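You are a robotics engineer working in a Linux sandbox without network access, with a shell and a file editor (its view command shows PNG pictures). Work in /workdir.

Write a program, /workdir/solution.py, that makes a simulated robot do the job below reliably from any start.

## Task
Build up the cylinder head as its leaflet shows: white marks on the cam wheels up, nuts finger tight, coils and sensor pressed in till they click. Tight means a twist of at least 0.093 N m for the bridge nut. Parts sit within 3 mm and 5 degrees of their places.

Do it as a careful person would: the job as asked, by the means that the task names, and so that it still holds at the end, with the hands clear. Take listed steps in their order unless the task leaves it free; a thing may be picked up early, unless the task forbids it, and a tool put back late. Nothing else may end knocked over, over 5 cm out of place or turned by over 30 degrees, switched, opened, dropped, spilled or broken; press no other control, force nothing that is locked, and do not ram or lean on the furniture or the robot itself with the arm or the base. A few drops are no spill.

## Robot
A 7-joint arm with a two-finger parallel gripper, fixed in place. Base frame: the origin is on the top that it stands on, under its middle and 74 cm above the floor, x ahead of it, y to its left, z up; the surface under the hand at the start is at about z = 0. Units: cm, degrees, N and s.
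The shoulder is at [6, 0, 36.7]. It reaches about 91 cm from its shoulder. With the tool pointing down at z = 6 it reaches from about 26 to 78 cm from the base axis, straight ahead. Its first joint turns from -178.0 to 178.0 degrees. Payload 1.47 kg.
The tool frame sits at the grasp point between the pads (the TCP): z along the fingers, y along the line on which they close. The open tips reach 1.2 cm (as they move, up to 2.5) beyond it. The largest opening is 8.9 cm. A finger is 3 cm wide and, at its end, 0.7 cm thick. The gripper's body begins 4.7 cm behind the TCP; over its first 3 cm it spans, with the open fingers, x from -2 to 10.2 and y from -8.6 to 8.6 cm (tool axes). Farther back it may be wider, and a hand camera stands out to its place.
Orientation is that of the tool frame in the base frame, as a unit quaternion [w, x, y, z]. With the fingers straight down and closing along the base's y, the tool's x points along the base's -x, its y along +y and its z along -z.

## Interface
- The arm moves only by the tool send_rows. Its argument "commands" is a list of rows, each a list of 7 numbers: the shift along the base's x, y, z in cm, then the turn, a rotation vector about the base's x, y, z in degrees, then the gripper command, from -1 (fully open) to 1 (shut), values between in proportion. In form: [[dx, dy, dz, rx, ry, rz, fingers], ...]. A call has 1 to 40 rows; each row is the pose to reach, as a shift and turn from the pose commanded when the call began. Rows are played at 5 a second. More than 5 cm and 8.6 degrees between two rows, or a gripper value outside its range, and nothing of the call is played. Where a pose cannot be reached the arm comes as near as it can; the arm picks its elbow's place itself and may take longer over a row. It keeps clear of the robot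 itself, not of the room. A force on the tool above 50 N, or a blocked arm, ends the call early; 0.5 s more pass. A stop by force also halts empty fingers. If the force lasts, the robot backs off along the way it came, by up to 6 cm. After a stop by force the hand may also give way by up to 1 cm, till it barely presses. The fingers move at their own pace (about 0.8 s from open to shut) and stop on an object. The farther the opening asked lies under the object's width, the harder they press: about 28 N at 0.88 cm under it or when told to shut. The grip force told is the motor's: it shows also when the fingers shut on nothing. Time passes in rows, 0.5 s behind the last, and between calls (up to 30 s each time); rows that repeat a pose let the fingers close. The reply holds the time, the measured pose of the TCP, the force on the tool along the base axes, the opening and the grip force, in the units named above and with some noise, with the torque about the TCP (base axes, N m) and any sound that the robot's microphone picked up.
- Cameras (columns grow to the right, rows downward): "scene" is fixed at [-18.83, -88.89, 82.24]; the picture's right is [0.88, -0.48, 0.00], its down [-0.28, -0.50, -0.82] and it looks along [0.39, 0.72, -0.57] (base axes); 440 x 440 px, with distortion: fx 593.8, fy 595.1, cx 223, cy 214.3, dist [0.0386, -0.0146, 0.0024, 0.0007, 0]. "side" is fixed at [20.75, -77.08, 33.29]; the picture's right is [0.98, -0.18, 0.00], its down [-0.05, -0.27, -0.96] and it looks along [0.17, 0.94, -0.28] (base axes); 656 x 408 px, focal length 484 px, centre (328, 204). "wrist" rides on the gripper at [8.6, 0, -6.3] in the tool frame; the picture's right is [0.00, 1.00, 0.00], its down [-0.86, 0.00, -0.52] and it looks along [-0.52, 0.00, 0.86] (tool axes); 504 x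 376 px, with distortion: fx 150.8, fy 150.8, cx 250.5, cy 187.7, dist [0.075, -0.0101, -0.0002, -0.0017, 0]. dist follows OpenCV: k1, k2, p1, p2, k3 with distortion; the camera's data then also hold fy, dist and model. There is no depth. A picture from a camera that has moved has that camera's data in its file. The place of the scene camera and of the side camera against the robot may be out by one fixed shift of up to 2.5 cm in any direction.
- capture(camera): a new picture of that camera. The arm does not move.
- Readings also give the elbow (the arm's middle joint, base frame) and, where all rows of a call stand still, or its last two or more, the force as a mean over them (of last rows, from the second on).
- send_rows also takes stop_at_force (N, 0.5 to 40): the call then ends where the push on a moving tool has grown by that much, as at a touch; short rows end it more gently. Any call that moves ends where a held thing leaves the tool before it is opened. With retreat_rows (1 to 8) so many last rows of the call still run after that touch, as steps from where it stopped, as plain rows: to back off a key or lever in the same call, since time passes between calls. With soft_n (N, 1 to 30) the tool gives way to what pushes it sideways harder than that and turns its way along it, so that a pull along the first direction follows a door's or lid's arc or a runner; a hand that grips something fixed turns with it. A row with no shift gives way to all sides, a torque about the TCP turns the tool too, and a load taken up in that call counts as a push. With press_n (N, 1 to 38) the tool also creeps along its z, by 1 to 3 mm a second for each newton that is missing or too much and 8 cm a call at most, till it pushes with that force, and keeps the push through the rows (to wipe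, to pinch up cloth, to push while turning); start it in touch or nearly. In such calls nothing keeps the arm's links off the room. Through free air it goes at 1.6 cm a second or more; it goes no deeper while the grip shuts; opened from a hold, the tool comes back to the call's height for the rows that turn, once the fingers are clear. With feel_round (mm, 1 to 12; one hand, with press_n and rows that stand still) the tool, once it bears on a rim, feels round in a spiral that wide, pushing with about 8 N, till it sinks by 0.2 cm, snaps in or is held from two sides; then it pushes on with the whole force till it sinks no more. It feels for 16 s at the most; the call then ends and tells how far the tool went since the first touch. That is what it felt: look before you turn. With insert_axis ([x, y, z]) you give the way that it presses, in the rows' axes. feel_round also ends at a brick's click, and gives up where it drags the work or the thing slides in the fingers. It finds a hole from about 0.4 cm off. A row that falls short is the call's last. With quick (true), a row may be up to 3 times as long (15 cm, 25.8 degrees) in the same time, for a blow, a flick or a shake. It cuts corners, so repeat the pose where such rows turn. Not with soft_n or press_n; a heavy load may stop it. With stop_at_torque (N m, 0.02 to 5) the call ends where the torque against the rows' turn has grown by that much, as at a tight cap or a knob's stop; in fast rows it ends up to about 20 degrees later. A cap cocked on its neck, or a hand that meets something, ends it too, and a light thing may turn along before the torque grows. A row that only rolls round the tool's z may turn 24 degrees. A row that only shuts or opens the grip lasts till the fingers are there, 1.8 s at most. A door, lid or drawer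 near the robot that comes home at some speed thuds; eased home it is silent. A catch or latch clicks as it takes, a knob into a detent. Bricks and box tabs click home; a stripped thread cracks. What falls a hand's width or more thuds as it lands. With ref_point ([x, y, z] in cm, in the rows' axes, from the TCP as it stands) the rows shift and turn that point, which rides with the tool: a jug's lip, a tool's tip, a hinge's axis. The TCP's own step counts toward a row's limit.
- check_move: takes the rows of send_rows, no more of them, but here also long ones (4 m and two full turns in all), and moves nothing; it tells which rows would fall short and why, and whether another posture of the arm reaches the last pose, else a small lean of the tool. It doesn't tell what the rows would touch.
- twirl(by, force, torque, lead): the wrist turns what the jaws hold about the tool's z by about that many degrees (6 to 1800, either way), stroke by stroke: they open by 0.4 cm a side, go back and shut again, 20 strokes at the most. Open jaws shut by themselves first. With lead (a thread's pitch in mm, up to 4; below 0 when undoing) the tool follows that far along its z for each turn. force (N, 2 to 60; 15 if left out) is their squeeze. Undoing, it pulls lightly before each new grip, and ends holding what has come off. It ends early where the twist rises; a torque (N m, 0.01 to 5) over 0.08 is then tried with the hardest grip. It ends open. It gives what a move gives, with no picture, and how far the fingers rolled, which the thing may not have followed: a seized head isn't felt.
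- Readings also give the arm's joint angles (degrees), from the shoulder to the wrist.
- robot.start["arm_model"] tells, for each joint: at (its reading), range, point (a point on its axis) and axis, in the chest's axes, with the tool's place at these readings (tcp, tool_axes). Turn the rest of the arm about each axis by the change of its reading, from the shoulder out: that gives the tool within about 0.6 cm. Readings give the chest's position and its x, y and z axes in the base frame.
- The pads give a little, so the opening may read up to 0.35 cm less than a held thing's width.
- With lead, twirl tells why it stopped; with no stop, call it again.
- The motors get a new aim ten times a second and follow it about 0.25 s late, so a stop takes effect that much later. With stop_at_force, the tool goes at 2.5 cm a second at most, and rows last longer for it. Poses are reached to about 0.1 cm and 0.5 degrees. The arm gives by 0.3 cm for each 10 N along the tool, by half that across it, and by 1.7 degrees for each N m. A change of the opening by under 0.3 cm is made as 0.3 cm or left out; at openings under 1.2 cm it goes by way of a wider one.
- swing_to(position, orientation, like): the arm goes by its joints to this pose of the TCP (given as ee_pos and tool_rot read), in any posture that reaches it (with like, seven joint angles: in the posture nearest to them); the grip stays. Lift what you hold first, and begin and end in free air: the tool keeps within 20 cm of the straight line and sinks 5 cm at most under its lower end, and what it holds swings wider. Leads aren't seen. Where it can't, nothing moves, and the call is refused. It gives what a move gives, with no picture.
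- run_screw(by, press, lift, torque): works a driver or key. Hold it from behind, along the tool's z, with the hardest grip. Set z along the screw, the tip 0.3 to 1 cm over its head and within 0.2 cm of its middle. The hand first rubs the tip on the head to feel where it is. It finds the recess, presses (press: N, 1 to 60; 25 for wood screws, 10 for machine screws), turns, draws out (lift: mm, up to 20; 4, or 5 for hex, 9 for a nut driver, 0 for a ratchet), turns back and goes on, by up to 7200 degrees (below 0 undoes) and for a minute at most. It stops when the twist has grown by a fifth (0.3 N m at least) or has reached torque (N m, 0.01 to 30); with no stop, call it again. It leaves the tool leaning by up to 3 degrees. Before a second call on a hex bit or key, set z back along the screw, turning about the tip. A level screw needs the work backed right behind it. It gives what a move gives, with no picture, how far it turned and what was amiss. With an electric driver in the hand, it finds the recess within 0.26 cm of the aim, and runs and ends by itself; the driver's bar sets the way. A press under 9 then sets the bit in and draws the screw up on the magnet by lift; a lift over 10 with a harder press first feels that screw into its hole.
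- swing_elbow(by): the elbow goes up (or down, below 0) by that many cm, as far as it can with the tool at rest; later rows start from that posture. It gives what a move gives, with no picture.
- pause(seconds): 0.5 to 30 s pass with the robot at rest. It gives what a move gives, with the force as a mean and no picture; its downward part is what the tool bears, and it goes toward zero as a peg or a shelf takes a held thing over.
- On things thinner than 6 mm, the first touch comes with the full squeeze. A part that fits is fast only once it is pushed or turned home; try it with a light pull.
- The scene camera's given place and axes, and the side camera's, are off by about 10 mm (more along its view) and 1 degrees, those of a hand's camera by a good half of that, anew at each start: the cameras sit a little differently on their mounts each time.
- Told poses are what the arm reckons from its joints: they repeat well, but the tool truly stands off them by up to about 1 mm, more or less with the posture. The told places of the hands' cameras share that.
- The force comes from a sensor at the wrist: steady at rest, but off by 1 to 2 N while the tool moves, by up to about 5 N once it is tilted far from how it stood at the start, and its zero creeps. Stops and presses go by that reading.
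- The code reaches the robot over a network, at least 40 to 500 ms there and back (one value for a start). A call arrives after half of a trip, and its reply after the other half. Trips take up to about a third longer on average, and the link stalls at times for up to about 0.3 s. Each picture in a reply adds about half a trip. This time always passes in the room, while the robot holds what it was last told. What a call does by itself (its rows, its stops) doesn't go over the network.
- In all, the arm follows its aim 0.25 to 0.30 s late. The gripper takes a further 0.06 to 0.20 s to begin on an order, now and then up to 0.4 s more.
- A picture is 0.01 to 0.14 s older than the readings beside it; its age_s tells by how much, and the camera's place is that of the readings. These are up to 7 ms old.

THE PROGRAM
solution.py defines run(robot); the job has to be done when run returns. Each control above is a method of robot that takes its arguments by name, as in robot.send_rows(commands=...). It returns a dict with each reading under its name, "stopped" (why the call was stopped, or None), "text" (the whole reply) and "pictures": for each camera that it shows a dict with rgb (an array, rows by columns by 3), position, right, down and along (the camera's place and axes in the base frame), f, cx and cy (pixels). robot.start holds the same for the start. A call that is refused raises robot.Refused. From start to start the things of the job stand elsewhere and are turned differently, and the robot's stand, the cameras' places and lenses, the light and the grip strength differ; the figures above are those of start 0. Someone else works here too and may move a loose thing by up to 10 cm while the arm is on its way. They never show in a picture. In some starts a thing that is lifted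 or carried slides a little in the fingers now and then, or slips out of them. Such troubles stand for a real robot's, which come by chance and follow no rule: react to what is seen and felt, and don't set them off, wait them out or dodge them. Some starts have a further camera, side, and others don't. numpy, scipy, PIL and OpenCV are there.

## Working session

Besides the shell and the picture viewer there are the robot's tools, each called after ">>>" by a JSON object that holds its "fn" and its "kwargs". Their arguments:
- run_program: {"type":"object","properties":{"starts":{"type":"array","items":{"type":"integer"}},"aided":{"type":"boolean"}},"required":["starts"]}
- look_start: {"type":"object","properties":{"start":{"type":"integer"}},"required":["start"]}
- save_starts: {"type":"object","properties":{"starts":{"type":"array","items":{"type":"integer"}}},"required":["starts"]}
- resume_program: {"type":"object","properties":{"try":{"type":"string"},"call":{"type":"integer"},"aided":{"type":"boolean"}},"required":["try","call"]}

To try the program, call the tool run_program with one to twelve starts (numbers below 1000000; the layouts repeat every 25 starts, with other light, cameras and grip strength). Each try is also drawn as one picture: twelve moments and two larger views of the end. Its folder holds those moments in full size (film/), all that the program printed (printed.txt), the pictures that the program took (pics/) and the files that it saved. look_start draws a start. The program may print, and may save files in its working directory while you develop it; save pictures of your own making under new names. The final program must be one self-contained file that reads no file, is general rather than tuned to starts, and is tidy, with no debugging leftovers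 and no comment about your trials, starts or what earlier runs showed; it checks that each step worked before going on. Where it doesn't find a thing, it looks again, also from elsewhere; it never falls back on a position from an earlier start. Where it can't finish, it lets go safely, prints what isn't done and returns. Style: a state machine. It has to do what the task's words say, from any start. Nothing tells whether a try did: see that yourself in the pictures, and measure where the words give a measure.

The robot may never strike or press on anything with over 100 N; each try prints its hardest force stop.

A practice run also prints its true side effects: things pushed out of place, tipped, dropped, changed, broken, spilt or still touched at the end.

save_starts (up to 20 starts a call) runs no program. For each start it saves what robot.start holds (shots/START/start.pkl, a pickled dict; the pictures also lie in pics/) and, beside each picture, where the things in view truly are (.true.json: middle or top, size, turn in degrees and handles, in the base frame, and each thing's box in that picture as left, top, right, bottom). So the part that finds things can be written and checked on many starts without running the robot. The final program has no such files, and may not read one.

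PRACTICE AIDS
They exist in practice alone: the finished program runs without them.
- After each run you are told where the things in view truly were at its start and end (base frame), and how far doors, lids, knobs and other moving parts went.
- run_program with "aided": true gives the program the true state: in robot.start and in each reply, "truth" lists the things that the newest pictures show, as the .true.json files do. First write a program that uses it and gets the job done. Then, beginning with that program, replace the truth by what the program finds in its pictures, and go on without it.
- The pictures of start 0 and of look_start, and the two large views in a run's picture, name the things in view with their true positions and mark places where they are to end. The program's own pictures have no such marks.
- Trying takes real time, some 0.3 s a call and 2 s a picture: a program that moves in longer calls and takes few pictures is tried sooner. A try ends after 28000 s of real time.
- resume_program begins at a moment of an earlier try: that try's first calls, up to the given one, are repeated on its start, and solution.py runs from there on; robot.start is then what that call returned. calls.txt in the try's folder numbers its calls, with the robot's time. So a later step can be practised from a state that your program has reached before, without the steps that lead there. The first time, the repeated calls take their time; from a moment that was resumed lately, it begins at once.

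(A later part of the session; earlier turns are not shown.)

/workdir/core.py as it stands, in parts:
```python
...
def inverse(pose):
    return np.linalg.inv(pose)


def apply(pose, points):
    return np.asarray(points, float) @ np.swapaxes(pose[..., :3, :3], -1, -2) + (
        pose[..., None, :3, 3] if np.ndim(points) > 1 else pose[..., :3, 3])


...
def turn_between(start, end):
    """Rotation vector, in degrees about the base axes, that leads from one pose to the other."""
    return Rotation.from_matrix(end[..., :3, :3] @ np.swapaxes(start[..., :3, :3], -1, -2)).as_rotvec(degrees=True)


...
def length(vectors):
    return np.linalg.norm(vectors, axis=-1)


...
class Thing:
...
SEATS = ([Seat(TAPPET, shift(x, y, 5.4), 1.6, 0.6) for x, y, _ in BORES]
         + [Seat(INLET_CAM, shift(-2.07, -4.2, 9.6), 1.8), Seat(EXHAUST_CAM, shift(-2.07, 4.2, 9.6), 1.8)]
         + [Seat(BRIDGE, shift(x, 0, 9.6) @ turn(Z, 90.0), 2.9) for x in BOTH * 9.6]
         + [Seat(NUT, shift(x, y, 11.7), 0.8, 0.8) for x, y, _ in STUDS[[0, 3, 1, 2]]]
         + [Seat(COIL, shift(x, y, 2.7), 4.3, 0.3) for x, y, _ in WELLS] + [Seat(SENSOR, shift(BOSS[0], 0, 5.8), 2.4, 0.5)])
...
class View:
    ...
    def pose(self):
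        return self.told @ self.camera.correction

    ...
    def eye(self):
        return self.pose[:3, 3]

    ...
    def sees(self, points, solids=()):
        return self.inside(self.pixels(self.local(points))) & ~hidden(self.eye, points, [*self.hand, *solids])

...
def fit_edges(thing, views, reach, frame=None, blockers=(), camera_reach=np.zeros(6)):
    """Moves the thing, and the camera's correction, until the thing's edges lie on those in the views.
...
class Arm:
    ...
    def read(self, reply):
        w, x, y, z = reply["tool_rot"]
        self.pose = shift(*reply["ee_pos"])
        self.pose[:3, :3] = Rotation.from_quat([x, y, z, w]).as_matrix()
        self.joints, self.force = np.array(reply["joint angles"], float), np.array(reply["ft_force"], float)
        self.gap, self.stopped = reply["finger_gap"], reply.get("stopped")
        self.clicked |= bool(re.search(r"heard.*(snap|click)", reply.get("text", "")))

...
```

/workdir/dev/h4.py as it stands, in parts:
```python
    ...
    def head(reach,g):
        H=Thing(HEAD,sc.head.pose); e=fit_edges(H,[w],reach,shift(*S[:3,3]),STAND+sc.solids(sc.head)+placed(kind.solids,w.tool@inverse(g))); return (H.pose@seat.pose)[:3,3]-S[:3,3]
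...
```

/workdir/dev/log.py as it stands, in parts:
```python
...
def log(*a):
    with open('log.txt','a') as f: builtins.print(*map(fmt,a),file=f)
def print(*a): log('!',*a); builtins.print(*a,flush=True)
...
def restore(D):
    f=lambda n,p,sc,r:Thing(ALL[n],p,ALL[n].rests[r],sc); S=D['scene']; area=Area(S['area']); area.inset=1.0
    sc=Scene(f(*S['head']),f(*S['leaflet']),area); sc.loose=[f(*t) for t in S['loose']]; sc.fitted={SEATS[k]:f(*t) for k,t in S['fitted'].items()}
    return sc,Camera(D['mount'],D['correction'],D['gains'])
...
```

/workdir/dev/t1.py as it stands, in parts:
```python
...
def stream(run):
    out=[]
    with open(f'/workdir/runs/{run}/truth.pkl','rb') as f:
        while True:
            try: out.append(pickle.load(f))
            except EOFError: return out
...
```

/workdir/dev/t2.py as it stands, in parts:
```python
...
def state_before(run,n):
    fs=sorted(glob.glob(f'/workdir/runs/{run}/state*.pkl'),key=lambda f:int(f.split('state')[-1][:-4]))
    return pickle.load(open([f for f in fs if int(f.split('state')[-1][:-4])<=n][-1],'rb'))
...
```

```bash
cd /workdir && cat src/80_job.py; cat dev/log.py
```

```text
# ---------------------------------------------------------------------------------------------------------
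# The job
# ---------------------------------------------------------------------------------------------------------

NUT_TORQUE, NUT_PITCH = 0.125, 1.25
TRIES_PER_SEAT = 12


class State(Enum):
    SURVEY = auto()      # find the head and everything else, and measure the camera's mounting
    CHOOSE = auto()      # decide on the next step
    SEARCH = auto()      # look for things that are not where they were
    DRAG = auto()        # draw a part out to where it can be gripped
    PICK = auto()        # grip a part and lift it
    CARRY = auto()       # take it over its seat or over a free spot
    SET_DOWN = auto()    # put it on the bench to grip it anew
    INSERT = auto()      # lower it into its seat
    TIGHTEN = auto()     # run a nut down and tighten it
    PRESS = auto()       # press a part home with the finger tips
    CHECK = auto()       # see that the part sits as it should
    RECOVER = auto()     # get clear after a setback
    FINISH = auto()      # clear the hand and report
    DONE = auto()


class Job:
    def __init__(self, robot):
        self.arm, self.scene = Arm(robot), None
        self.seat = self.plan = self.way = self.grip = self.lost_at = None
        self.staged, self.search_views = [], []
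        self.setbacks = self.misfits = self.presses = 0
        self.unchecked = self.tight = False

    def run(self, state=State.SURVEY):
        while state is not State.DONE:
            log_state(self, state)
            try:
                state = getattr(self, state.name.lower())()
            except Setback as setback:
                print(f"{state.name.lower()}: {setback}")
                self.setbacks += 1
                state = State.RECOVER if self.setbacks <= TRIES_PER_SEAT else State.FINISH

    # ----- looking round -----

    def visit(self, stops, obstacles):
        return [self.arm.look() for joints in tour(self.arm.joints, stops) if self.arm.swing(joints, obstacles)]

    def look_over(self, area, known, most):
        """New views of an area of the bench, chosen to add most to the known ones."""
        blockers, points = STAND + self.scene.solids(*self.scene.loose), area.spots(3.5) + 1.5 * Z
        points = points[(clearance(points[:, None], 0.0, blockers) > 0) & (length(points - SHOULDER * X) < 88)]
        azimuth, radius = product(np.arange(-135.0, 136, 15), [30.0, 42, 54, 64])
        places = apply(turn(Z, azimuth) @ shift(radius, 0, 22), 0 * X) + SHOULDER * X
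        places = places[length(places[:, None, :2] - points[:, :2]).min(1) < 16]
        obstacles = self.scene.swing_obstacles() + [box((-150, 150), (-150, 150), (-5, 15))]
        choices = viewpoints(places, np.arange(0, 360, 60), obstacles)
        return self.visit(covering_postures(choices, points, blockers, known, most), obstacles)

    def look_at_head(self):
        obstacles, stops = self.scene.obstacles() + [box((-150, 150), (-150, 150), (-5, 14.5))], []
        for yaw, side, height in zip(np.arange(0.0, 360, 45), [6, 6, -6, -6] * 2, [18.5, 24] * 4):
            places = apply(shift(*self.scene.head.pose[:3, 3]) @ turn(Z, yaw), lattice([-5, -9, -1], [side, 0, -side], height))
            stops += list(viewpoints(places, [yaw], obstacles)[:1])
        return self.visit(stops, obstacles)

    def look_closely(self, thing, focus, directions):
        """Close views of a point of a loose thing, from those of the directions that can be had."""
        arm, views = self.arm, []
        arm.set_fingers(FULL_GAP)
        for direction in directions:
            for tool, lane in itertools.islice(close_viewpoints(self.scene, thing, focus, direction), 3):
                if self.arrive(lane, tool):
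                    arm.descend(*lane.stops[-2::-1], tool)
                    views.append(arm.look())
                    arm.retreat()
                    break
        return views

    def survey(self):
        arm, unknown = self.arm, [box((-150, 150), (-150, 150), (-5, 28))]
        arm.go(moved(arm.pose, max(35 - arm.pose[2, 3], 0) * Z))
        azimuths = np.arange(-105.0, 106, 30) + 10 * self.setbacks
        tools = moved(turn(Z, azimuths) @ shift(43, 0, 34) @ turn(Z, -90.0 + 60 * self.setbacks) @ POINTING_DOWN, SHOULDER * X)
        joints, costs = best_postures(tools, unknown)
        views = self.visit(sorted(joints[np.isfinite(costs)], key=lambda q: q[0] + q[2]), unknown)
        arm.camera.balance(views)
        evidence = Evidence(views, list(STAND))
        area = bench_area(evidence)
        leaflets = find(LEAFLET, evidence, area)
        evidence.cover([solid for leaflet in leaflets for solid in leaflet.solids])
        heads = find(HEAD, evidence, area)
        if not heads or not leaflets:
            raise Setback("the head or its leaflet was not found")
        scene = self.scene = Scene(heads[0], leaflets[0], area)
        views += self.look_at_head()
        blockers = STAND + scene.leaflet.solids
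        scene.head = (find(HEAD, Evidence(views, list(blockers)), Area([scene.head.middle], 12)) or heads)[0]
        share = calibrate(scene.head, views, blockers)
        log("head", share, scene.head.pose[:2, 3], heading(scene.head.pose[:3, 0]), arm.camera.correction[:3, 3], turn_between(np.eye(4), arm.camera.correction))
        if share < 0.45:
            self.scene = None
            raise Setback("the head could not be measured")
        fit_resting(scene.leaflet, views, STAND + scene.head.solids)
        scene.area = bench_area(Evidence(views, STAND + scene.solids()))
        views += self.look_over(scene.area, views, 10)
        scene.find_missing(views, scene.area)
        log_scene(self, views)
        self.search_views = views
        return State.CHOOSE

    def search(self):
        """Looks round the spot where something went missing or, failing that, over the whole bench."""
        scene, spots = self.scene, self.scene.area.spots(2.0)
        near = spots[length(spots - self.lost_at * [1, 1, 0]) < 17] if self.lost_at is not None else spots[:0]
        area = Area(near, 1.0) if len(near) > 8 else scene.area
        self.arm.set_fingers(FULL_GAP)
        if area is scene.area:
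            self.setbacks += 3
            views = self.look_over(area, self.search_views, 14)
            self.search_views = self.search_views + views
        else:
            views = self.look_over(area, [], 5)
        self.lost_at = None
        for thing in scene.gone(views):
            log("  gone", thing.kind.name, thing.middle)
            scene.lose(thing)
        scene.find_missing(views, area)
        log_scene(self, views)
        if area is scene.area:
            scene.mistaken = []
        return State.CHOOSE if self.setbacks <= TRIES_PER_SEAT else State.FINISH

    def give_up_on(self, thing, reason):
        """Has a loose thing looked for anew."""
        self.scene.lose(thing)
        self.lost_at = thing.middle
        raise Setback(f"the {thing.kind.name} {reason}")

    def confirm(self, thing, views):
        """Measures a part that is about to be touched."""
        solids = STAND + self.scene.solids(thing)
        log_before = thing.middle
        edges = fit_resting(thing, views, solids, 1.2) or 0.0
        colours = Evidence(views, solids).agreement(thing.kind.marks, thing.pose[None])[0]
        log("  confirm", edges, colours, thing.middle, thing.middle - log_before, log_truth(self, thing))
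        if edges < 0.3 or colours < 0.4:
            self.scene.mistaken.append(thing)
            self.give_up_on(thing, "is not where it was")

    def locate_seat(self, views):
        """The head's pose as the views show it round the seat, or None if they do not bear it out."""
        scene, head = self.scene, self.scene.assembly()
        held = placed(self.seat.kind.solids, views[-1].tool @ inverse(self.grip.tool)) if self.grip else []
        blockers = STAND + scene.solids(scene.head, *scene.fitted.values()) + held
        edges = fit_edges(head, views, [0.25, 0.25, 0.2, 0, 0, 0.3], shift(*(head.pose @ self.seat.pose)[:3, 3]), blockers)
        log("  head", edges, (head.pose @ self.seat.pose - scene.head.pose @ self.seat.pose)[:3, 3], log_truth(self, scene.head))
        return head.pose if (edges or 0.0) > 0.3 else None

    # ----- deciding -----

    def choose(self):
        self.seat = next((seat for seat in SEATS if seat not in self.scene.fitted), None)
        if self.seat is None:
            return State.FINISH
        if self.lost_at is not None or not self.scene.parts(self.seat.kind):
            return State.SEARCH
        self.plan = plan_for(self.scene, self.seat, self.staged)
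        if self.plan is None:
            self.setbacks += 2
            self.give_up_on(self.scene.parts(self.seat.kind)[0], "cannot be taken to its seat")
        log_plan(self)
        return State.PICK if isinstance(self.plan, Transfer) else State.DRAG

    # ----- taking parts -----

    def arrive(self, lane, tool, load=NO_LOAD):
        """Swings to the top of a lane; tells whether the arm can go down it to the tool pose."""
        return self.arm.swing(lane.joints, self.scene.swing_obstacles(), load) and self.arm.reaches([*lane.stops[::-1], tool])

    def approach(self, thing, lane, tool):
        """Goes down the lane to just short of a part. Returns the tool pose that suits where the part is seen
        to be, and the views of it."""
        held_as, views = inverse(thing.pose) @ tool, [self.arm.look()]
        self.confirm(thing, views)
        for other in self.scene.gone(views) if not self.setbacks else ():
            if length(other.middle - thing.middle) < 16 + other.kind.size:
                self.lost_at = other.middle
                raise Setback(f"the {other.kind.name} seems to have been moved")
        tool, planned = thing.pose @ held_as, tool
        if length(tool[:3, 3] - planned[:3, 3]) > 1.0 or length(turn_between(tool, planned)) > 10:
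            raise Setback(f"the {thing.kind.name} lies differently")
        self.arm.descend(*lane.stops[-2::-1], moved(tool, 3.0 * unit(lane.stops[0][:3, 3] - planned[:3, 3])))
        views.append(self.arm.look())
        self.confirm(thing, views)
        return thing.pose @ held_as, views

    def drag(self):
        arm, touch = self.arm, self.plan
        arm.set_fingers(0.0)
        if not self.arrive(touch.lane, touch.tool):
            raise Setback(f"the {touch.thing.kind.name} is out of reach")
        tool, _ = self.approach(touch.thing, touch.lane, touch.tool)
        arm.descend(tool)
        if not arm.feel(moved(tool, -1.0 * Z), force=3, step=0.1):
            self.give_up_on(touch.thing, "was not felt")
        log("  touch", arm.pose[:3, 3] - tool[:3, 3], arm.force)
        arm.line(moved(arm.pose, touch.offset), step=0.3, press_n=6, insert_axis=[0, 0, -1])
        log("  dragged", arm.pose[:3, 3] - tool[:3, 3], arm.force, arm.stopped)
        arm.trail = touch.way_out.stops[::-1]
        self.give_up_on(touch.thing, "was drawn out, to be gripped")

    def pick(self):
        arm, plan, thing = self.arm, self.plan, self.plan.thing
        while True:
            way = plan.start.way(plan.grip)
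            if way is None:
                plan.grip.cost += 1.0
                raise Setback(f"the {thing.kind.name} is out of reach")
            arm.set_fingers(way.opening)
            if self.arrive(way.empty, way.tool):
                break
            plan.start.reject(plan.grip)
        tool, views = self.approach(thing, way.empty, way.tool)
        tool = moved(tool, max(0.1 - hand_room(tool, way.opening, [BENCH]), 0) * Z)
        arm.align(moved(tool, 2.0 * unit(way.empty.stops[0][:3, 3] - way.tool[:3, 3])))
        if arm.feel(tool, force=4, step=0.25):
            if length(arm.pose[:3, 3] - tool[:3, 3]) > 0.35:
                plan.grip.cost += 0.5
                self.give_up_on(thing, "has something in the fingers' way")
            arm.go(moved(arm.pose, 0.12 * Z))
        arm.set_fingers(0.0)
        log("  shut", arm.gap, plan.grip.width, arm.pose[:3, 3] - tool[:3, 3], arm.force)
        if abs(arm.gap + 0.05 - plan.grip.width) > 0.4:
            arm.set_fingers(way.opening)
            plan.grip.cost += 0.5
            self.give_up_on(thing, "was not gripped as planned")
        views.append(arm.look())
        self.scene.loose.remove(thing)
        held = Thing(thing.kind, thing.pose @ inverse(plan.start.pose) @ way.part)
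        self.grip = replace(plan.grip, tool=inverse(pose_as_gripped(held, views, STAND + self.scene.solids())) @ views[-1].tool)
        log_hand(self, views[-1], "ref")
        self.misfits, arm.clicked, carried_by = 0, False, arm.pose[:3, 3] - way.tool[:3, 3]
        arm.trail = [moved(stop, carried_by * [1, 1, 0]) for stop in way.loaded.stops[::-1]]
        arm.retreat()
        return State.CARRY

    def look_at_grip(self):
        """Brings the held part's pose in the fingers up to date, and returns the view that shows it."""
        view, kind = self.arm.look(), self.plan.thing.kind
        if self.arm.gap < self.grip.width - 0.8:
            raise Setback(f"the {kind.name} slipped out")
        log_hand(self, view, "now")
        self.grip = replace(self.grip, tool=inverse(pose_in_fingers(Thing(kind, view.tool @ inverse(self.grip.tool)), view)) @ view.tool)
        return view

    def carry(self):
        arm, plan, thing = self.arm, self.plan, self.plan.thing
        self.look_at_grip()
        error = inverse(plan.grip.tool) @ self.grip.tool
        if length(error[:3, 3]) > 0.45 or length(turn_between(np.eye(4), error)) > 5:
            plan.grip = replace(self.grip, fits=can_fit(thing.kind, self.grip.tool))
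        for _ in range(6):
            if not plan.end.way(plan.grip) or not plan.staging and (not plan.grip.fits or self.misfits > 2):
                thing.pose = arm.pose @ inverse(self.grip.tool)
                detour = staged_transfer(self.scene, thing, None, [plan.grip], None)
                if detour is None:
                    break
                plan.end, plan.staging = detour.end, True
            self.way = plan.end.way(plan.grip)
            if self.arrive(self.way.loaded, self.way.tool, load_of(thing.kind, self.grip)):
                return State.SET_DOWN if plan.staging else State.INSERT
            plan.end.reject(plan.grip)
        raise Setback(f"no place was found for the {thing.kind.name}")

    # ----- putting parts down and in -----

    def let_go(self):
        """Opens the fingers and leaves by the empty hand's lane."""
        arm, self.grip = self.arm, None
        off = (arm.pose[:3, 3] - self.way.tool[:3, 3]) * [1, 1, 0]
        arm.trail = [moved(stop, off) for stop in self.way.empty.stops[::-1]]
        arm.set_fingers(self.way.opening)

    def leave_in_seat(self):
        self.let_go()
        self.plan.thing.pose = self.scene.head.pose @ self.seat.pose
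        self.scene.fitted[self.seat], self.unchecked, self.presses = self.plan.thing, True, 0
        self.arm.retreat()

    def set_down(self):
        arm, way, thing = self.arm, self.way, self.plan.thing
        arm.descend(*[moved(stop, 1.0 * Z) for stop in way.loaded.stops[-2::-1]])
        self.look_at_grip()
        goal = way.part @ self.grip.tool
        goal = moved(goal, max(-0.3 - hand_room(goal, way.opening, [BENCH]), 0) * Z)
        arm.align(moved(goal, 1.0 * Z))
        if arm.feel(moved(goal, -0.6 * Z), force=3, step=0.12) and arm.pose[2, 3] > goal[2, 3] + 0.7:
            self.plan.end.ways[self.plan.grip], self.lost_at = None, way.part[:3, 3]
            raise Setback("the spot for setting the part down is taken")
        log("  down", arm.pose[:3, 3] - goal[:3, 3], arm.stopped)
        self.let_go()
        thing.pose, thing.rest = way.part, thing.kind.rests[0]
        self.scene.loose.append(thing)
        self.staged.append(thing)
        self.setbacks += 1
        arm.retreat()
        return State.CHOOSE

    def insert(self):
        arm, way, seat, scene = self.arm, self.way, self.seat, self.scene
        self.misfits += 1
        views = [self.look_at_grip()]
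        self.locate_seat(views)
        arm.descend(*way.loaded.stops[-2::-1])
        views.append(self.look_at_grip())
        head = self.locate_seat(views)
        goal = (scene.head.pose if head is None else head) @ inverse(scene.head.pose) @ way.part @ self.grip.tool
        arm.align(moved(goal, (seat.entry - seat.release + 0.5) * Z))

        def height():
            return arm.pose[2, 3] - goal[2, 3]

        touched = arm.feel(moved(goal, (0.0 if seat.kind is TAPPET else -0.6) * Z), force=4, step=0.15)
        log("  lowered", touched, height(), arm.force, arm.gap)
        for options in ({}, {"feel_round": 5}):
            if height() > 0.4 and arm.gap > self.grip.width - 0.8 and seat.kind is not NUT:
                arm.stand(6, press_n=8, insert_axis=[0, 0, -1], **options)
                log("  pressed", options, height(), arm.pose[:2, 3] - goal[:2, 3], arm.force, arm.stopped)
        if height() > 0.45 or arm.gap < self.grip.width - 0.8 or not touched and seat.kind is not TAPPET:
            arm.trail.append(moved(arm.pose, 2.0 * Z))
            raise Setback(f"the {seat.kind.name} did not go in")
        if seat.kind is NUT:
            return State.TIGHTEN
        self.leave_in_seat()
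        return State.PRESS if seat.clicks and not arm.clicked else State.CHECK

    def tighten(self):
        arm, start = self.arm, self.arm.pose
        self.tight = False
        try:
            for _ in range(7):
                arm.call("twirl", by=720, lead=NUT_PITCH, torque=NUT_TORQUE)
                log("  twirl", arm.pose[:3, 3] - start[:3, 3], arm.joints[6], arm.gap, arm.stopped, log_tail(self))
                if arm.stopped:
                    self.tight = "twist" in arm.stopped
                    break
        finally:
            self.leave_in_seat()
        return State.CHECK

    def press(self):
        arm, seat, thing = self.arm, self.seat, self.scene.fitted[self.seat]
        self.presses += 1
        top = apply(thing.pose, (np.max(thing.kind.balls[:, 2] + thing.kind.balls[:, 3]) + seat.release) * Z)
        arm.set_fingers(0.0)
        for touch in itertools.islice(touches(self.scene, thing, top[None], [0 * X]), 5):
            if self.arrive(touch.lane, touch.tool):
                break
        else:
            raise Setback(f"the {thing.kind.name} is out of reach")
        arm.descend(*touch.lane.stops[-2::-1], moved(touch.tool, 1.5 * Z))
        if arm.feel(moved(touch.tool, -1.5 * Z), force=3, step=0.1):
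            log("  top", arm.pose[2, 3] - touch.tool[2, 3], arm.force)
            for force in (18, 32, None) if seat.clicks else (10,):
                if not arm.clicked:
                    arm.line(moved(arm.pose, -2.2 * Z), step=0.1, **({"stop_at_force": force} if force else {}))
                    log("  push", force, arm.pose[:3, 3] - touch.tool[:3, 3], arm.force, arm.clicked)
        arm.retreat()
        return State.CHECK

    def check(self):
        scene, seat, thing = self.scene, self.seat, self.scene.fitted[self.seat]
        views = [self.arm.look()]
        head = self.locate_seat(views)
        seen = Thing(thing.kind, (scene.head.pose if head is None else head) @ seat.pose)
        frame, roll = seen.pose, 10 * (thing.kind in (INLET_CAM, EXHAUST_CAM))
        edges = fit_edges(seen, views, [0.05 + roll / 50, 0.05, 0.7, roll, 0, 0], frame, STAND + scene.solids(thing))
        log("  check", edges, (inverse(frame) @ seen.pose)[:3, 3], turn_between(np.eye(4), inverse(frame) @ seen.pose), log_truth(self, thing))
        self.setbacks, self.staged, self.unchecked = 0, [], False
        return State.CHOOSE

    def recover(self):
        arm = self.arm
        if self.grip:
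            arm.rest(1.0)
            if arm.gap < self.grip.width - 0.8:
                self.grip, self.lost_at = None, arm.pose[:3, 3]
        arm.retreat()
        if self.scene is None:
            return State.SURVEY
        return State.CARRY if self.grip else State.CHECK if self.unchecked else State.CHOOSE

    def finish(self):
        arm = self.arm
        with suppress(Setback):
            arm.retreat()
            if self.grip:
                self.misfits = np.inf
                self.carry()
                self.set_down()
        with suppress(Setback):
            if self.grip:
                arm.trail.append(arm.pose)
                arm.feel(moved(arm.pose, -arm.pose[2, 3] * Z), step=0.3)
                arm.set_fingers(self.grip.width + WIDE)
            arm.retreat()
            arm.go(moved(arm.pose, max(30 - arm.pose[2, 3], 0) * Z))
        left = [seat.kind.name for seat in SEATS if not self.scene or seat not in self.scene.fitted]
        print("Not fitted: " + ", ".join(left) if left else "The cylinder head is built up.")
        return State.DONE


def run(robot):
    Job(robot).run()


import pickle, time, os, copy
def fmt(a):
    if isinstance(a,np.ndarray): return '['+' '.join(f'{x:.2f}' if abs(x)<20 else f'{x:.1f}' for x in a.ravel())+']'
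    return f'{a:.2f}' if isinstance(a,(float,np.floating)) else str(a)
import builtins, resource
def log(*a):
    with open('log.txt','a') as f: builtins.print(*map(fmt,a),file=f)
def print(*a): log('!',*a); builtins.print(*a,flush=True)
def log_tail(job): return ' '.join(l for l in job.arm.robot.last['text'].split('\n') if 'rolled' in l)[:150]
def log_truth(job,thing):
    T=[t for t in job.arm.robot.truth if thing.kind.name.split()[-1] in t['name'] and 'board' not in t['name'] and 'rack' not in t['name'] and 'tray' not in t['name'] and not (thing.kind is BRIDGE and 'nut' in t['name']) and not('camshaft' in t['name'] and thing.kind.name!=t['name'])]
    if not T: return ''
    mid=thing.middle if thing.kind is not HEAD else apply(thing.pose,[1.7,0,6.25])
    t=min(T,key=lambda t:length(t['centre']-mid)); return 'T'+fmt(t['centre']-mid)
class Counting:
    def __init__(s,robot): s.r=robot; s.n=0; s.t=0; s.pics=0; s.Refused=robot.Refused; s.start=robot.start; s.last=robot.start; s.truth=[]; s.truths={}
    def __getattr__(s,name):
        def f(**kw):
            try: r=getattr(s.r,name)(**kw)
            except s.Refused as e: log('    refused',name,str(e)[:170]); raise
            s.n+=1; s.t=r.get('time_s',s.t)
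            if 'ee_pos' in r: s.last=r
            if name=='capture' and r.get('truth'):
                s.truth=r['truth']; s.truth=s.truth['things'] if isinstance(s.truth,dict) and 'things' in s.truth else s.truth
                with open('truth.pkl','ab') as g: pickle.dump((s.n,s.truth),g)
            if 'heard' in r.get('text',''): log('   ',[l for l in r['text'].split('\n') if 'heard' in l],name,s.n)
            if re.search('left the|limit|block',r.get('stopped') or '') or r.get('stopped') and not kw.get('stop_at_force') and not kw.get('feel_round') and name!='twirl': log('    stopped',name,s.n,r['stopped'][:150],np.array(r.get('ee_pos')),r.get('finger_gap'))
            if name=='check_move' and r.get('would fall short'): log('    check_move:',r['text'][:260].replace('\n',' '))
            return r
        return f
def pack(v): return dict(rgb=v.rgb,told=v.told,focal=v.focal,centre=v.centre,lens=v.lens,gap=v.gap)
_init=View.__init__
def _view(s,picture,camera,gap): _init(s,picture,camera,gap); s.gap=gap
View.__init__=_view
def things_of(sc): 
    f=lambda t:(t.kind.name,t.pose,t.score,t.kind.rests.index(t.rest) if t.rest else 0)
    return dict(head=f(sc.head),leaflet=f(sc.leaflet),loose=[f(t) for t in sc.loose],fitted={SEATS.index(s):f(t) for s,t in sc.fitted.items()},area=sc.area.hull.points[sc.area.hull.vertices])
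def snapshot(job,**more):
    c=job.arm.camera; return dict(scene=things_of(job.scene),mount=c.mount,correction=c.correction,gains=c.gains,opening=job.arm.opening,**more)
def log_state(job,state):
    r=job.arm.robot; log(f'{state.name} #{r.n} t{r.t:.0f} cpu{time.process_time():.0f} m{resource.getrusage(0).ru_maxrss//1024}')
    if state is State.CHOOSE: pickle.dump(snapshot(job,lost=job.lost_at),open(f'state{r.n}.pkl','wb'))
def log_scene(job,views):
    sc=job.scene; log('  scene',len(views),' '.join(f"{k.name[:3]}:{min([t.score for t in sc.parts(k)]+[1]):.2f}"+(f'(-{sc.missing(k)})' if sc.missing(k) else '') for k in STOCK))
    pickle.dump(snapshot(job,views=[pack(v) for v in views]),open(f'views{job.arm.robot.n}.pkl','wb'))
def log_plan(job):
    p=job.plan; lean=lambda T:round(angle_between(T[:3,2],-Z))
    if isinstance(p,Touch): log('  plan drag',p.thing.kind.name,p.thing.middle,p.offset,lean(p.tool)); return
    log('  plan',SEATS.index(job.seat),p.thing.kind.name,p.thing.middle,'STAGE' if p.staging else '',p.cost,'w',p.grip.width,'lean',lean(p.start.way(p.grip).tool),lean(p.end.way(p.grip).tool))
def log_hand(job,view,tag):
    kind=job.plan.thing.kind; frame=view.tool@shift(z=1.5); out=[]; prior=view.tool@inverse(job.grip.tool)
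    for reach in ([0.05,0.05,0,0,0,0],[0.7,0.08,0.7,1,10,.5]):
        h=Thing(kind,prior); e=fit_edges(h,[view],reach,frame); d=inverse(frame)@h.pose@inverse(prior)@frame
        out+=[e]+([d[:3,3],turn_between(np.eye(4),d)[1]] if reach[2] else [])
    log('  hand',tag,job.arm.robot.n,*out,job.arm.gap,log_truth(job,Thing(kind,prior)))
    pickle.dump(snapshot(job,kind=kind.name,grip=job.grip.tool,width=job.grip.width,gap=job.arm.gap),open(f'hand{job.arm.robot.n}.pkl','wb'))
ALL={k.name:k for k in (HEAD,LEAFLET,*STOCK)}
def restore(D):
    f=lambda n,p,sc,r:Thing(ALL[n],p,ALL[n].rests[r],sc); S=D['scene']; area=Area(S['area']); area.inset=1.0
    sc=Scene(f(*S['head']),f(*S['leaflet']),area); sc.loose=[f(*t) for t in S['loose']]; sc.fitted={SEATS[k]:f(*t) for k,t in S['fitted'].items()}
    return sc,Camera(D['mount'],D['correction'],D['gains'])
RESUME=None
def run(robot):
    robot=Counting(robot)
    if RESUME is None: return guarded(Job(robot),State.SURVEY)
    D=pickle.load(open(RESUME,'rb')); robot.n=int(RESUME.split('state')[-1][:-4])
    robot.start=dict(robot.r.pause(seconds=.5)); robot.start['pictures']=robot.r.capture(camera='wrist')['pictures']; robot.n+=2
    job=Job(robot); job.scene,job.arm.camera=restore(D); job.arm.opening=D['opening']; job.lost_at=D['lost']
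    guarded(job,State.CHOOSE)
def guarded(job,state):
    try: job.run(state)
    except Exception:
        import traceback; log(traceback.format_exc()); raise
```

```bash
cd /workdir && cat dev/t1.py dev/t2.py dev/t3.py dev/vis.py | head -150; ls runs/017_start0 | head -20; ls runs/017_start0/pics | head -5
```

```text
from vis import *
def stream(run):
    out=[]
    with open(f'/workdir/runs/{run}/truth.pkl','rb') as f:
        while True:
            try: out.append(pickle.load(f))
            except EOFError: return out
if __name__=='__main__':
  for run,ns in (('017_start2',(330,360,455,500,620,700,790,1230)),('017_start8',(240,280,400,600)),('017_start6',(330,1000,1180)),('017_start3',(930,1000))):
    S=stream(run); last={}
    print(run)
    for n,T in S:
        for t in T:
            if 'tappet' in t['name'] or 'nut' in t['name']:
                key=tuple(np.round(t['size'],1))
                k=(t['name'],tuple(np.round(t['centre'],0)))
                if t['centre'][2]<9 and k not in last and (abs(t['size'][2]-(2.6 if 'tappet' in t['name'] else 1.4))>.15 or set(t)-{'name','centre','size','yaw','box'}): print(n,t)
                last[k]=1
  print(S[3][1][:3])
from t1 import *
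from PIL import Image
def state_before(run,n):
    fs=sorted(glob.glob(f'/workdir/runs/{run}/state*.pkl'),key=lambda f:int(f.split('state')[-1][:-4]))
    return pickle.load(open([f for f in fs if int(f.split('state')[-1][:-4])<=n][-1],'rb'))
def crop(v,p,half=2.6,size=150):
    l=v.local(np.array([p],float)); uv=v.pixels(l)[0]; h=max(int(half*150/l[0,2]),8)
    if not v.inside(uv[None])[0]: return None
    o=np.round(uv-h).astype(int); im=cv2.copyMakeBorder(v.rgb,400,400,400,400,0)[o[1]+400:o[1]+400+2*h,o[0]+400:o[0]+400+2*h]
    im=np.ascontiguousarray(cv2.resize(im,(size,size),interpolation=cv2.INTER_CUBIC)); cv2.putText(im,f'{length(l[0]):.0f}',(2,12),0,.4,(255,255,0)); return im
if __name__=='__main__':
  rows=[]
  for run,name,lo,hi,cond in (('017_start2','tappet',300,338,lambda t:t['tilt']==0 and t['centre'][0]>68 and t['centre'][0]<70),('017_start2','tappet',340,385,lambda t:t['tilt']>170),('017_start2','tappet',470,560,lambda t:80<t['tilt']<100),('017_start8','tappet',250,300,lambda t:80<t['tilt']<100),('017_start3','nut',880,1000,lambda t:t['tilt']>30),('017_start6','nut',985,1300,lambda t:t['tilt']>30)):
    sc,cam=restore(state_before(run,hi)); c=[]
    for k,(n,T) in enumerate(stream(run)):
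        for t in T:
            if lo<=n<=hi and name in t['name'] and cond(t) and t['centre'][2]<9:
                v=kth(run,k,cam); im=crop(v,t['centre'],2.6 if name=='tappet' else 1.8)
                if im is not None: c.append((length(v.eye-t['centre']),im,t['tilt'],t['centre']))
    c.sort(key=lambda x:x[0]); print(run,name,[(x[2],x[3]) for x in c[:7]])
    rows.append(np.concatenate([x[1] for x in c[:7]]+[np.zeros((150,150,3),np.uint8)]*(7-len(c[:7])),1))
  Image.fromarray(np.concatenate(rows)).save('/workdir/v/a.png')
from t2 import *
rows=[]
for run in ('017_start3','017_start9','017_start0'):
    sc,cam=restore(state_before(run,500)); c=[]
    for k,(n,T) in enumerate(stream(run)):
        for t in T:
            if t['name'].endswith('bridge') :
                v=kth(run,k,cam); w=v.eye-t['centre']
                if length(w)>30: continue
                ax=apply(turn(Z,t['yaw']),X); side=abs(unit(w)@np.cross(Z,ax))
                im=crop(v,t['centre'],9,300)
                if im is not None: c.append((-side/length(w),im))
    c.sort(key=lambda x:x[0]); print(len(c),[t for t in T if 'bridge' in t['name']][:1])
    rows.append(np.concatenate([x[1] for x in c[:8:2]]+[np.zeros((300,300,3),np.uint8)]*(4-len(c[:8:2])),1))
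Image.fromarray(np.concatenate(rows)).save('/workdir/v/a.png')
import sys,pickle,time,json,glob
sys.path.insert(0,'/workdir'); sys.path.insert(0,'/workdir/dev')
from core import *
import core
from geo import sheet, pk
np.set_printoptions(linewidth=200,suppress=True,precision=2)
def draw(view,things,scale=2,crop=None,colour=(255,0,0),blockers=(),size=None):
    pts=[]
    for t in things:
        sh=t.kind; eye=apply(inverse(t.pose),view.eye)
        P=np.concatenate([s.edges(eye,0.55*sh.grain)[0] for s in sh.outlines]); P=P[~hidden(eye,P,[s.grown(-.02) for s in sh.solids])]
        P=apply(t.pose,P); P=P[view.sees(P,blockers)]; pts.append(view.pixels(view.local(P)))
    uv=np.concatenate(pts) if pts else np.zeros((0,2)); im=view.rgb; o=np.zeros(2)
    if crop is not None and len(uv):
        mid=(uv.min(0)+uv.max(0))/2; h=int(max(np.ptp(uv,axis=0).max()/2+crop,16)); o=np.round(mid-h).astype(int)
        im=cv2.copyMakeBorder(im,400,400,400,400,0)[o[1]+400:o[1]+400+2*h,o[0]+400:o[0]+400+2*h]
        if size: scale=size/(2*h)
    elif crop is not None: return np.zeros((size or 50,size or 50,3),np.uint8)
    im=np.ascontiguousarray(cv2.resize(im,None,fx=scale,fy=scale,interpolation=cv2.INTER_CUBIC))
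    for p in (uv-o+.5)*scale-.5: cv2.circle(im,(int(round(p[0]*4)),int(round(p[1]*4))),4,colour,-1,cv2.LINE_AA,2)
    return im
def truth(s):
    T={}
    for f in sorted(glob.glob(f'/workdir/shots/{s%25}/pics/*.true.json')):
        for t in json.load(open(f))['things']: T[(t['name'],tuple(t['centre']))]=t
    return list(T.values())

def survey(s):
    f=glob.glob(f'/workdir/runs/0*_start{s}/survey.pkl')[0]; cam=Camera(CAMERA_MOUNT)
    st=pickle.load(open(f'/workdir/shots/{s}/start.pkl','rb'))
    w,x,y,z=st['tool_rot']; T=shift(*st['ee_pos']); T[:3,:3]=Rotation.from_quat([x,y,z,w]).as_matrix()
    cam.mount=inverse(T)@camera_pose(st['pictures']['wrist'])
    V=[View(p,cam,8.9) for p in pickle.load(open(f,'rb'))]; cam.balance(V); return V
PAL=np.array([(90,50,20),(255,220,0),(130,130,130),(-50,-50,0),(-80,-80,60),(125,125,125),(255,0,0),(0,200,255),(0,255,0),(255,120,255)])/255
def false(v): return np.clip(np.einsum('chw,ck->hwk',np.array([v.colours[c] for c in Colour],float),PAL),0,255).astype(np.uint8)
KINDS={k.name:k for k in (HEAD,LEAFLET,RACK,TRAY,BOARD,INLET_CAM,EXHAUST_CAM,TAPPET,BRIDGE,NUT,COIL,SENSOR)}
def load(s):
    V=survey2(s) if glob.glob(f'/workdir/runs/0*_start{s}/survey2.pkl') else survey(s); T,c,a=pickle.load(open(f'/workdir/dev/inv{s}.pkl','rb')); V[0].camera.correction=c
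    return V,[Thing(KINDS[n],p,KINDS[n].rests[r],sc) for n,p,sc,r in T],Area(a)
def mosaic(V,things,area=None,res=.18,z=1.5,marks=(),lim=None):
    lo,hi=(area.hull.min_bound-3,area.hull.max_bound+3) if lim is None else map(np.array,lim)
    xs=np.arange(hi[0],lo[0],-res); ys=np.arange(hi[1],lo[1],-res); P=lattice(xs,ys,z)
    best=np.zeros(len(P)); im=np.zeros((len(P),3)); big=STAND[:1]+STAND[3:]+[t.solids[0] for t in things if t.kind is LEAFLET]
    for v in V:
        d=P-v.eye; w=(-d[:,2]/length(d))**2/length(d); uv=v.pixels(v.local(P)); ok=v.inside(uv); c,r=(uv*ok[:,None]).astype(int).T
        w=w*ok*(length(d)<v.depths(v.hand+big)[r//2,c//2]); m=w>best; best[m]=w[m]
        g=110/np.median(v.rgb[...,1][v.colours[Colour.BENCH]>200]) if (v.colours[Colour.BENCH]>200).any() else 1
        im[m]=sample(v.rgb,uv[m])*g
    im=np.ascontiguousarray(np.clip(im,0,255).reshape(len(xs),len(ys),3).astype(np.uint8))
    px=lambda p:np.stack([(hi[1]-p[...,1])/res,(hi[0]-p[...,0])/res],-1).astype(np.int32)
    if area is not None: cv2.polylines(im,[px(area.hull.points[area.hull.vertices])],True,(0,255,0),1)
    for t in things:
        B=t.kind.balls; pts=(apply(t.pose,B[:,:3])[:,None]+ring(1,0,12)*(B[:,3,None,None]+.3)).reshape(-1,3)
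        cv2.polylines(im,[cv2.convexHull(px(pts))],True,(0,255,255),1); cv2.putText(im,f'{t.kind.name[0]}{t.score*100:.0f}',tuple(px(t.middle)+[8,0]),0,.36,(255,255,0),1)
    for m in marks: cv2.drawMarker(im,tuple(px(np.array(m))),(255,0,0),1,7,1)
    return im
def views_from(D):
    cam=Camera(D['mount']); V=[]
    for d in D['views']:
        p=dict(rgb=d['rgb'],position=d['told'][:3,3],right=d['told'][:3,0],down=d['told'][:3,1],along=d['told'][:3,2],f=d['focal'][0],fy=d['focal'][1],cx=d['centre'][0],cy=d['centre'][1],dist=d['lens'])
        V.append(View(p,cam,d.get('gap',8.9)))
    cam.balance(V[:8]); return V
def survey2(s): return views_from(pickle.load(open(sorted(glob.glob(f'/workdir/runs/0*_start{s}/survey2.pkl'))[-1],'rb')))
def head_truth(s):
    h=[t for t in truth(s) if t['name']=='cylinder head'][0]; return shift(*h['centre'][:2],0)@turn(Z,h['yaw'])@shift(-1.7)
def restore(D):
    f=lambda n,p,sc,r:Thing(KINDS[n],p,KINDS[n].rests[r],sc); S=D['scene']; area=Area(S['area']); area.inset=1.0
    sc=Scene(f(*S['head']),f(*S['leaflet']),area); sc.loose=[f(*t) for t in S['loose']]; sc.fitted={SEATS[k]:f(*t) for k,t in S['fitted'].items()}
    return sc,Camera(D['mount'],D['correction'],D['gains'])
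def unpack(d,cam):
    p=dict(rgb=d['rgb'],position=d['told'][:3,3],right=d['told'][:3,0],down=d['told'][:3,1],along=d['told'][:3,2],f=d['focal'][0],fy=d['focal'][1],cx=d['centre'][0],cy=d['centre'][1],dist=d['lens'])
    return View(p,cam,d.get('gap',8.9))
def captures(run): return [int(l.split()[0]) for l in open(f'/workdir/runs/{run}/calls.txt') if l.split()[-1]=='capture']
def pic(run,n,cam,gap=8.9):
    from PIL import Image
    fs=sorted(glob.glob(f'/workdir/runs/{run}/pics/*_wrist.json'),key=lambda f:int(f.split('/')[-1].split('_')[0]))[1:]
    f=fs[captures(run).index(n)][:-5]
    p=json.load(open(f+'.json')); p['rgb']=np.array(Image.open(f+'.png').convert('RGB')); return View(p,cam,gap)
def kth(run,k,cam,gap=8.9):
    from PIL import Image
    fs=sorted(glob.glob(f'/workdir/runs/{run}/pics/*_wrist.json'),key=lambda f:int(f.split('/')[-1].split('_')[0]))[1:]
    f=fs[k][:-5]; p=json.load(open(f+'.json')); p['rgb']=np.array(Image.open(f+'.png').convert('RGB')); return View(p,cam,gap)
calls.txt
film
film.png
hand109.pkl
hand114.pkl
hand119.pkl
hand123.pkl
hand155.pkl
hand160.pkl
hand164.pkl
hand168.pkl
hand201.pkl
hand206.pkl
hand211.pkl
hand215.pkl
hand271.pkl
hand276.pkl
hand281.pkl
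hand285.pkl
hand317.pkl
000_scene.json
000_scene.png
000_side.json
000_side.png
000_wrist.json
```

```bash
cd /workdir/dev && export OMP_NUM_THREADS=1 && cat > c1.py <<'E'
from t1 import *
import re
for s in (0,1,3,4,5):
    run=f'017_start{s}'
    S=stream(run); L=open(f'/workdir/runs/{run}/log.txt').read().split('\n')
    ev=[(int(m[2]),m[1],int(m[3])) for l in L if (m:=re.match(r'(\w+) #(\d+) t(\d+)',l))]
    print(run); last=None; out=[]
    for n,T in S:
        c={t['name'][:2]:t for t in T if t['name'] in('inlet camshaft','exhaust camshaft') and t['centre'][2]>9 and t['centre'][2]<10}
        if not c: continue
        cur=tuple(c[k].get('tilt') if k in c else None for k in('in','ex'))
        if cur!=last and None not in cur or last is None:
            e=[e for e in ev if e[0]<=n][-1]; out.append(f'{n}/{e[2]}s {e[1][:4]} {cur}'); last=cur
    print('; '.join(out))
print(c)
E
python3 c1.py; tail -30 ../runs/017_start0/printed.txt; ls ../runs/017_start0 | grep -v pkl
```

```text
017_start0
524/788s PICK (1, None); 569/853s PICK (1, 2); 659/996s PICK (2, 3); 707/1212s PICK (4, 4); 771/1450s PICK (5, 5); 819/1654s PICK (6, 6)
017_start1
525/707s PICK (1, None); 569/764s PICK (1, 1); 614/820s DRAG (1, 2); 838/1317s PICK (2, 4); 886/1523s PICK (3, 5); 937/1729s PICK (4, 6)
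017_start3
506/865s PICK (2, None); 551/937s PICK (2, 1); 599/1018s PICK (3, 2); 731/1379s PICK (4, 3); 779/1599s PICK (5, 5); 827/1828s PICK (6, 5)
017_start4

017_start5
506/793s PICK (4, None); 553/866s PICK (4, 2); 597/932s PICK (5, 2); 687/1223s PICK (6, 6)
{'in': {'name': 'inlet camshaft', 'centre': [23.7, 32.1, 9.6], 'size': [25.6, 6.3, 6.3], 'yaw': -90.0, 'tilt': 6, 'foot_top_z': [6.2, 13.1]}, 'ex': {'name': 'exhaust camshaft', 'centre': [32.1, 32.1, 9.6], 'size': [25.6, 6.3, 6.3], 'yaw': -90.0, 'tilt': 6, 'foot_top_z': [6.2, 13.1]}}
pick: the coil seems to have been moved
pick: the coil seems to have been moved
carry: no free path was found for the arm
carry: no free path was found for the arm
carry: no free path was found for the arm
carry: no free path was found for the arm
carry: no free path was found for the arm
carry: no free path was found for the arm
carry: no free path was found for the arm
carry: no place was found for the nut
carry: no place was found for the nut
carry: no place was found for the nut
carry: no place was found for the nut
carry: no place was found for the nut
carry: no place was found for the nut
Not fitted: nut, coil, coil, sensor
calls.txt
film
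film.png
log.txt
pics
printed.txt
solution.py
```

```bash
cd /workdir/dev && export OMP_NUM_THREADS=1 && cat > c2.py <<'E'
from t2 import *
import re
for s in (0,1,2,3,5,6,7,8,9):
    run=f'017_start{s}'
    S=stream(run); L=open(f'/workdir/runs/{run}/log.txt').read().split('\n')
    ev=[(int(m[2]),m[1],int(m[3])) for l in L if (m:=re.match(r'(\w+) #(\d+) t(\d+)',l))]
    T_={int(l.split()[0]):l for l in open(f'/workdir/runs/{run}/calls.txt')}
    sc,cam=restore(state_before(run,10000))
    print(run,'end',ev[-1],'nuts at',[e[2] for e in ev if e[1]=='TIGHTEN'])
    for name,seat in (('inlet camshaft',SEATS[8]),('exhaust camshaft',SEATS[9])):
        out=[]; lastt=-999
        for k,(n,T) in enumerate(S):
            t=[t for t in T if t['name']==name and 9<t['centre'][2]<10]
            if not t: continue
            e=[e for e in ev if e[0]<=n][-1]
            if e[2]-lastt<120: continue
            v=kth(run,k,cam); th=Thing(seat.kind,sc.head.pose@seat.pose); m=apply(th.pose,[-12,0,3.1])
            if length(v.eye-m)>22 or not v.sees(m[None]+.3*Z)[0]: continue
            f=th.pose; ed=fit_edges(th,[v],[.2,.15,.1,10,0,0],f,[])
            if (ed or 0)<.4: continue
            lastt=e[2]; out.append(f"{e[2]}s {t[0].get('tilt')}/{turn_between(np.eye(4),inverse(f)@th.pose)[0]:.1f}")
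        print('  ',name[:2],'; '.join(out))
E
python3 c2.py; head -3 ../runs/017_start0/calls.txt
```

```text
017_start0 end (991, 'FINISH', 1998) nuts at [1049, 1291, 1504]
   in 788s 1/-0.3; 915s 1/1.8; 1212s 4/3.8; 1489s 5/5.2; 1654s 6/5.0
   ex 853s 2/1.8; 1033s 3/2.4; 1212s 4/4.4; 1489s 5/5.0; 1654s 6/6.1
017_start1 end (1229, 'FINISH', 2288) nuts at [1122, 1363, 1573]
   in 707s 1/0.3; 847s 1/-0.4; 1109s 1/1.4; 1317s 2/2.2; 1560s 3/3.1; 1729s 4/4.4
   ex 799s 1/-0.7; 1109s 2/-2.4; 1317s 4/-4.2; 1560s 5/-3.5; 1729s 6/-5.6
017_start2 end (1228, 'FINISH', 2131) nuts at []
   in 1467s 2/1.4
   ex 
017_start3 end (1153, 'FINISH', 2422) nuts at [1214, 1439, 1661]
   in 865s 2/-2.8; 985s 2/0.1; 1197s 3/-1.3; 1379s 4/-2.6; 1643s 5/-4.0; 1828s 6/-4.8; 2060s 6/8.6
   ex 937s 1/0.7; 1197s 2/3.8; 1379s 3/3.5; 1643s 5/6.4; 1828s 5/7.1
017_start5 end (1133, 'FINISH', 2369) nuts at [1049, 1278, 1560, 1846]
   in 840s 4/5.4; 1033s 5/4.2; 1223s 6/5.8; 1545s 6/-0.9; 2040s 6/-3.2
   ex 866s 2/-0.4; 1033s 2/-2.8; 1223s 6/-6.6; 1723s 6/-5.0
017_start6 end (1212, 'FINISH', 2318) nuts at [1350, 1570, 1848]
   in 1000s 1/1.6; 1122s 1/3.0; 1336s 2/2.4; 1515s 4/4.6; 1833s 5/5.9; 2025s 6/6.3; 2251s 6/6.5
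   ex 1122s 10/10.7; 1336s 36/5.1; 1515s 36/3.0; 1833s 36/-5.9; 2025s 36/-6.1; 2251s 36/2.5
017_start7 end (1138, 'FINISH', 2044) nuts at [1042, 1120, 1327]
   in 798s 1/1.1; 923s 1/0.3; 1066s 1/1.7; 1316s 3/3.3; 1481s 4/4.9
   ex 899s 1/2.6; 1027s 2/2.2; 1316s 2/2.1; 1481s 3/3.2
017_start8 end (917, 'FINISH', 1315) nuts at []
   in 1125s 2/1.9
   ex 
017_start9 end (1383, 'FINISH', 2706) nuts at [1256, 1480, 1700, 1940]
   in 1016s 2/2.9; 1239s 3/5.6; 1420s 5/4.4; 2163s 6/3.3
   ex 1044s 0/0.4; 1239s 0/-2.3; 1684s 2/-3.0
1 0.9 s send_rows
2 4.1 s swing_to
3 7.3 s swing_to
```

```bash
cd /workdir/dev && export OMP_NUM_THREADS=1 && cat > c1.py <<'E'
from t1 import *
import re
for s in (9,6,7,5):
    run=f'017_start{s}'
    S=stream(run); L=open(f'/workdir/runs/{run}/log.txt').read().split('\n')
    ev=[(int(m[2]),m[1],int(m[3])) for l in L if (m:=re.match(r'(\w+) #(\d+) t(\d+)',l))]
    tm={int(l.split()[0]):float(l.split()[1]) for l in open(f'/workdir/runs/{run}/calls.txt')}
    print(run,[(e[1][:3],e[2]) for e in ev if e[1] in('INSERT','TIGHTEN')][8:])
    for name in ('inlet camshaft','exhaust camshaft'):
        out=[];last=None
        for n,T in S:
            for t in T:
                if t['name']==name and 9<t['centre'][2]<10:
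                    cur=(t.get('tilt'),tuple(t['centre']),t['yaw'],tuple(t.get('foot_top_z',())))
                    if cur!=last: out.append(f"{tm.get(n,0):.0f}s {cur[0]} z{cur[1][2]} {cur[3]}"); last=cur
                    ln=n
        print('  ',name[:2],'; '.join(out),'| last seen',tm.get(ln))
E
python3 c1.py
```

```text
017_start9 [('INS', 945), ('INS', 1016), ('INS', 1086), ('INS', 1151), ('INS', 1239), ('TIG', 1256), ('INS', 1463), ('TIG', 1480), ('INS', 1684), ('TIG', 1700), ('INS', 1923), ('TIG', 1940), ('INS', 2163), ('INS', 2360)]
   in 972s 2 z9.6 (6.4, 12.9); 1197s 3 z9.6 (6.3, 12.9); 1421s 5 z9.6 (6.2, 13.0); 1643s 5 z9.6 (6.2, 13.1); 1864s 6 z9.6 (6.2, 13.1) | last seen None
   ex 1044s 0 z9.6 (6.5, 12.8); 1421s 1 z9.6 (6.4, 12.8); 1643s 2 z9.6 (6.3, 12.9); 1864s 5 z9.6 (6.2, 13.0); 2115s 6 z9.6 (6.2, 13.1) | last seen None
017_start6 [('INS', 973), ('INS', 1041), ('INS', 1122), ('INS', 1252), ('INS', 1336), ('TIG', 1350), ('INS', 1555), ('TIG', 1570), ('INS', 1833), ('TIG', 1848)]
   in 1000s 1 z9.6 (6.4, 12.8); 1085s 1 z9.6 (6.4, 12.9); 1147s 1 z9.6 (6.4, 12.8); 1295s 2 z9.6 (6.3, 12.9); 1516s 4 z9.6 (6.3, 13.0); 1740s 5 z9.6 (6.2, 13.1); 2025s 6 z9.6 (6.2, 13.1) | last seen None
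   ex 1085s 10 z9.6 (6.0, 13.3); 1179s 36 z9.6 (5.2, 14.0); 1740s 36 z9.6 (5.2, 14.0); 2025s 36 z9.6 (5.2, 14.0) | last seen None
017_start7 [('INS', 773), ('INS', 838), ('INS', 899), ('INS', 962), ('INS', 1027), ('TIG', 1042), ('INS', 1105), ('TIG', 1120), ('INS', 1316), ('TIG', 1327)]
   in 846s 1 z9.6 (6.4, 12.9); 1321s 3 z9.6 (6.3, 13.0); 1529s 4 z9.6 (6.2, 13.0) | last seen None
   ex 907s 1 z9.6 (6.4, 12.9); 965s 2 z9.6 (6.4, 12.9); 1321s 2 z9.6 (6.4, 12.9); 1529s 3 z9.6 (6.3, 12.9) | last seen None
017_start5 [('INS', 768), ('INS', 840), ('INS', 904), ('INS', 973), ('INS', 1033), ('TIG', 1049), ('INS', 1263), ('TIG', 1278), ('INS', 1545), ('TIG', 1560), ('INS', 1831), ('TIG', 1846), ('INS', 2040), ('INS', 2209)]
   in 793s 4 z9.6 (6.3, 13.0); 933s 5 z9.6 (6.2, 13.0); 1224s 6 z9.6 (6.2, 13.1) | last seen 2383.0
   ex 867s 2 z9.6 (6.4, 12.9); 1224s 6 z9.6 (6.2, 13.1) | last seen 2383.0
```

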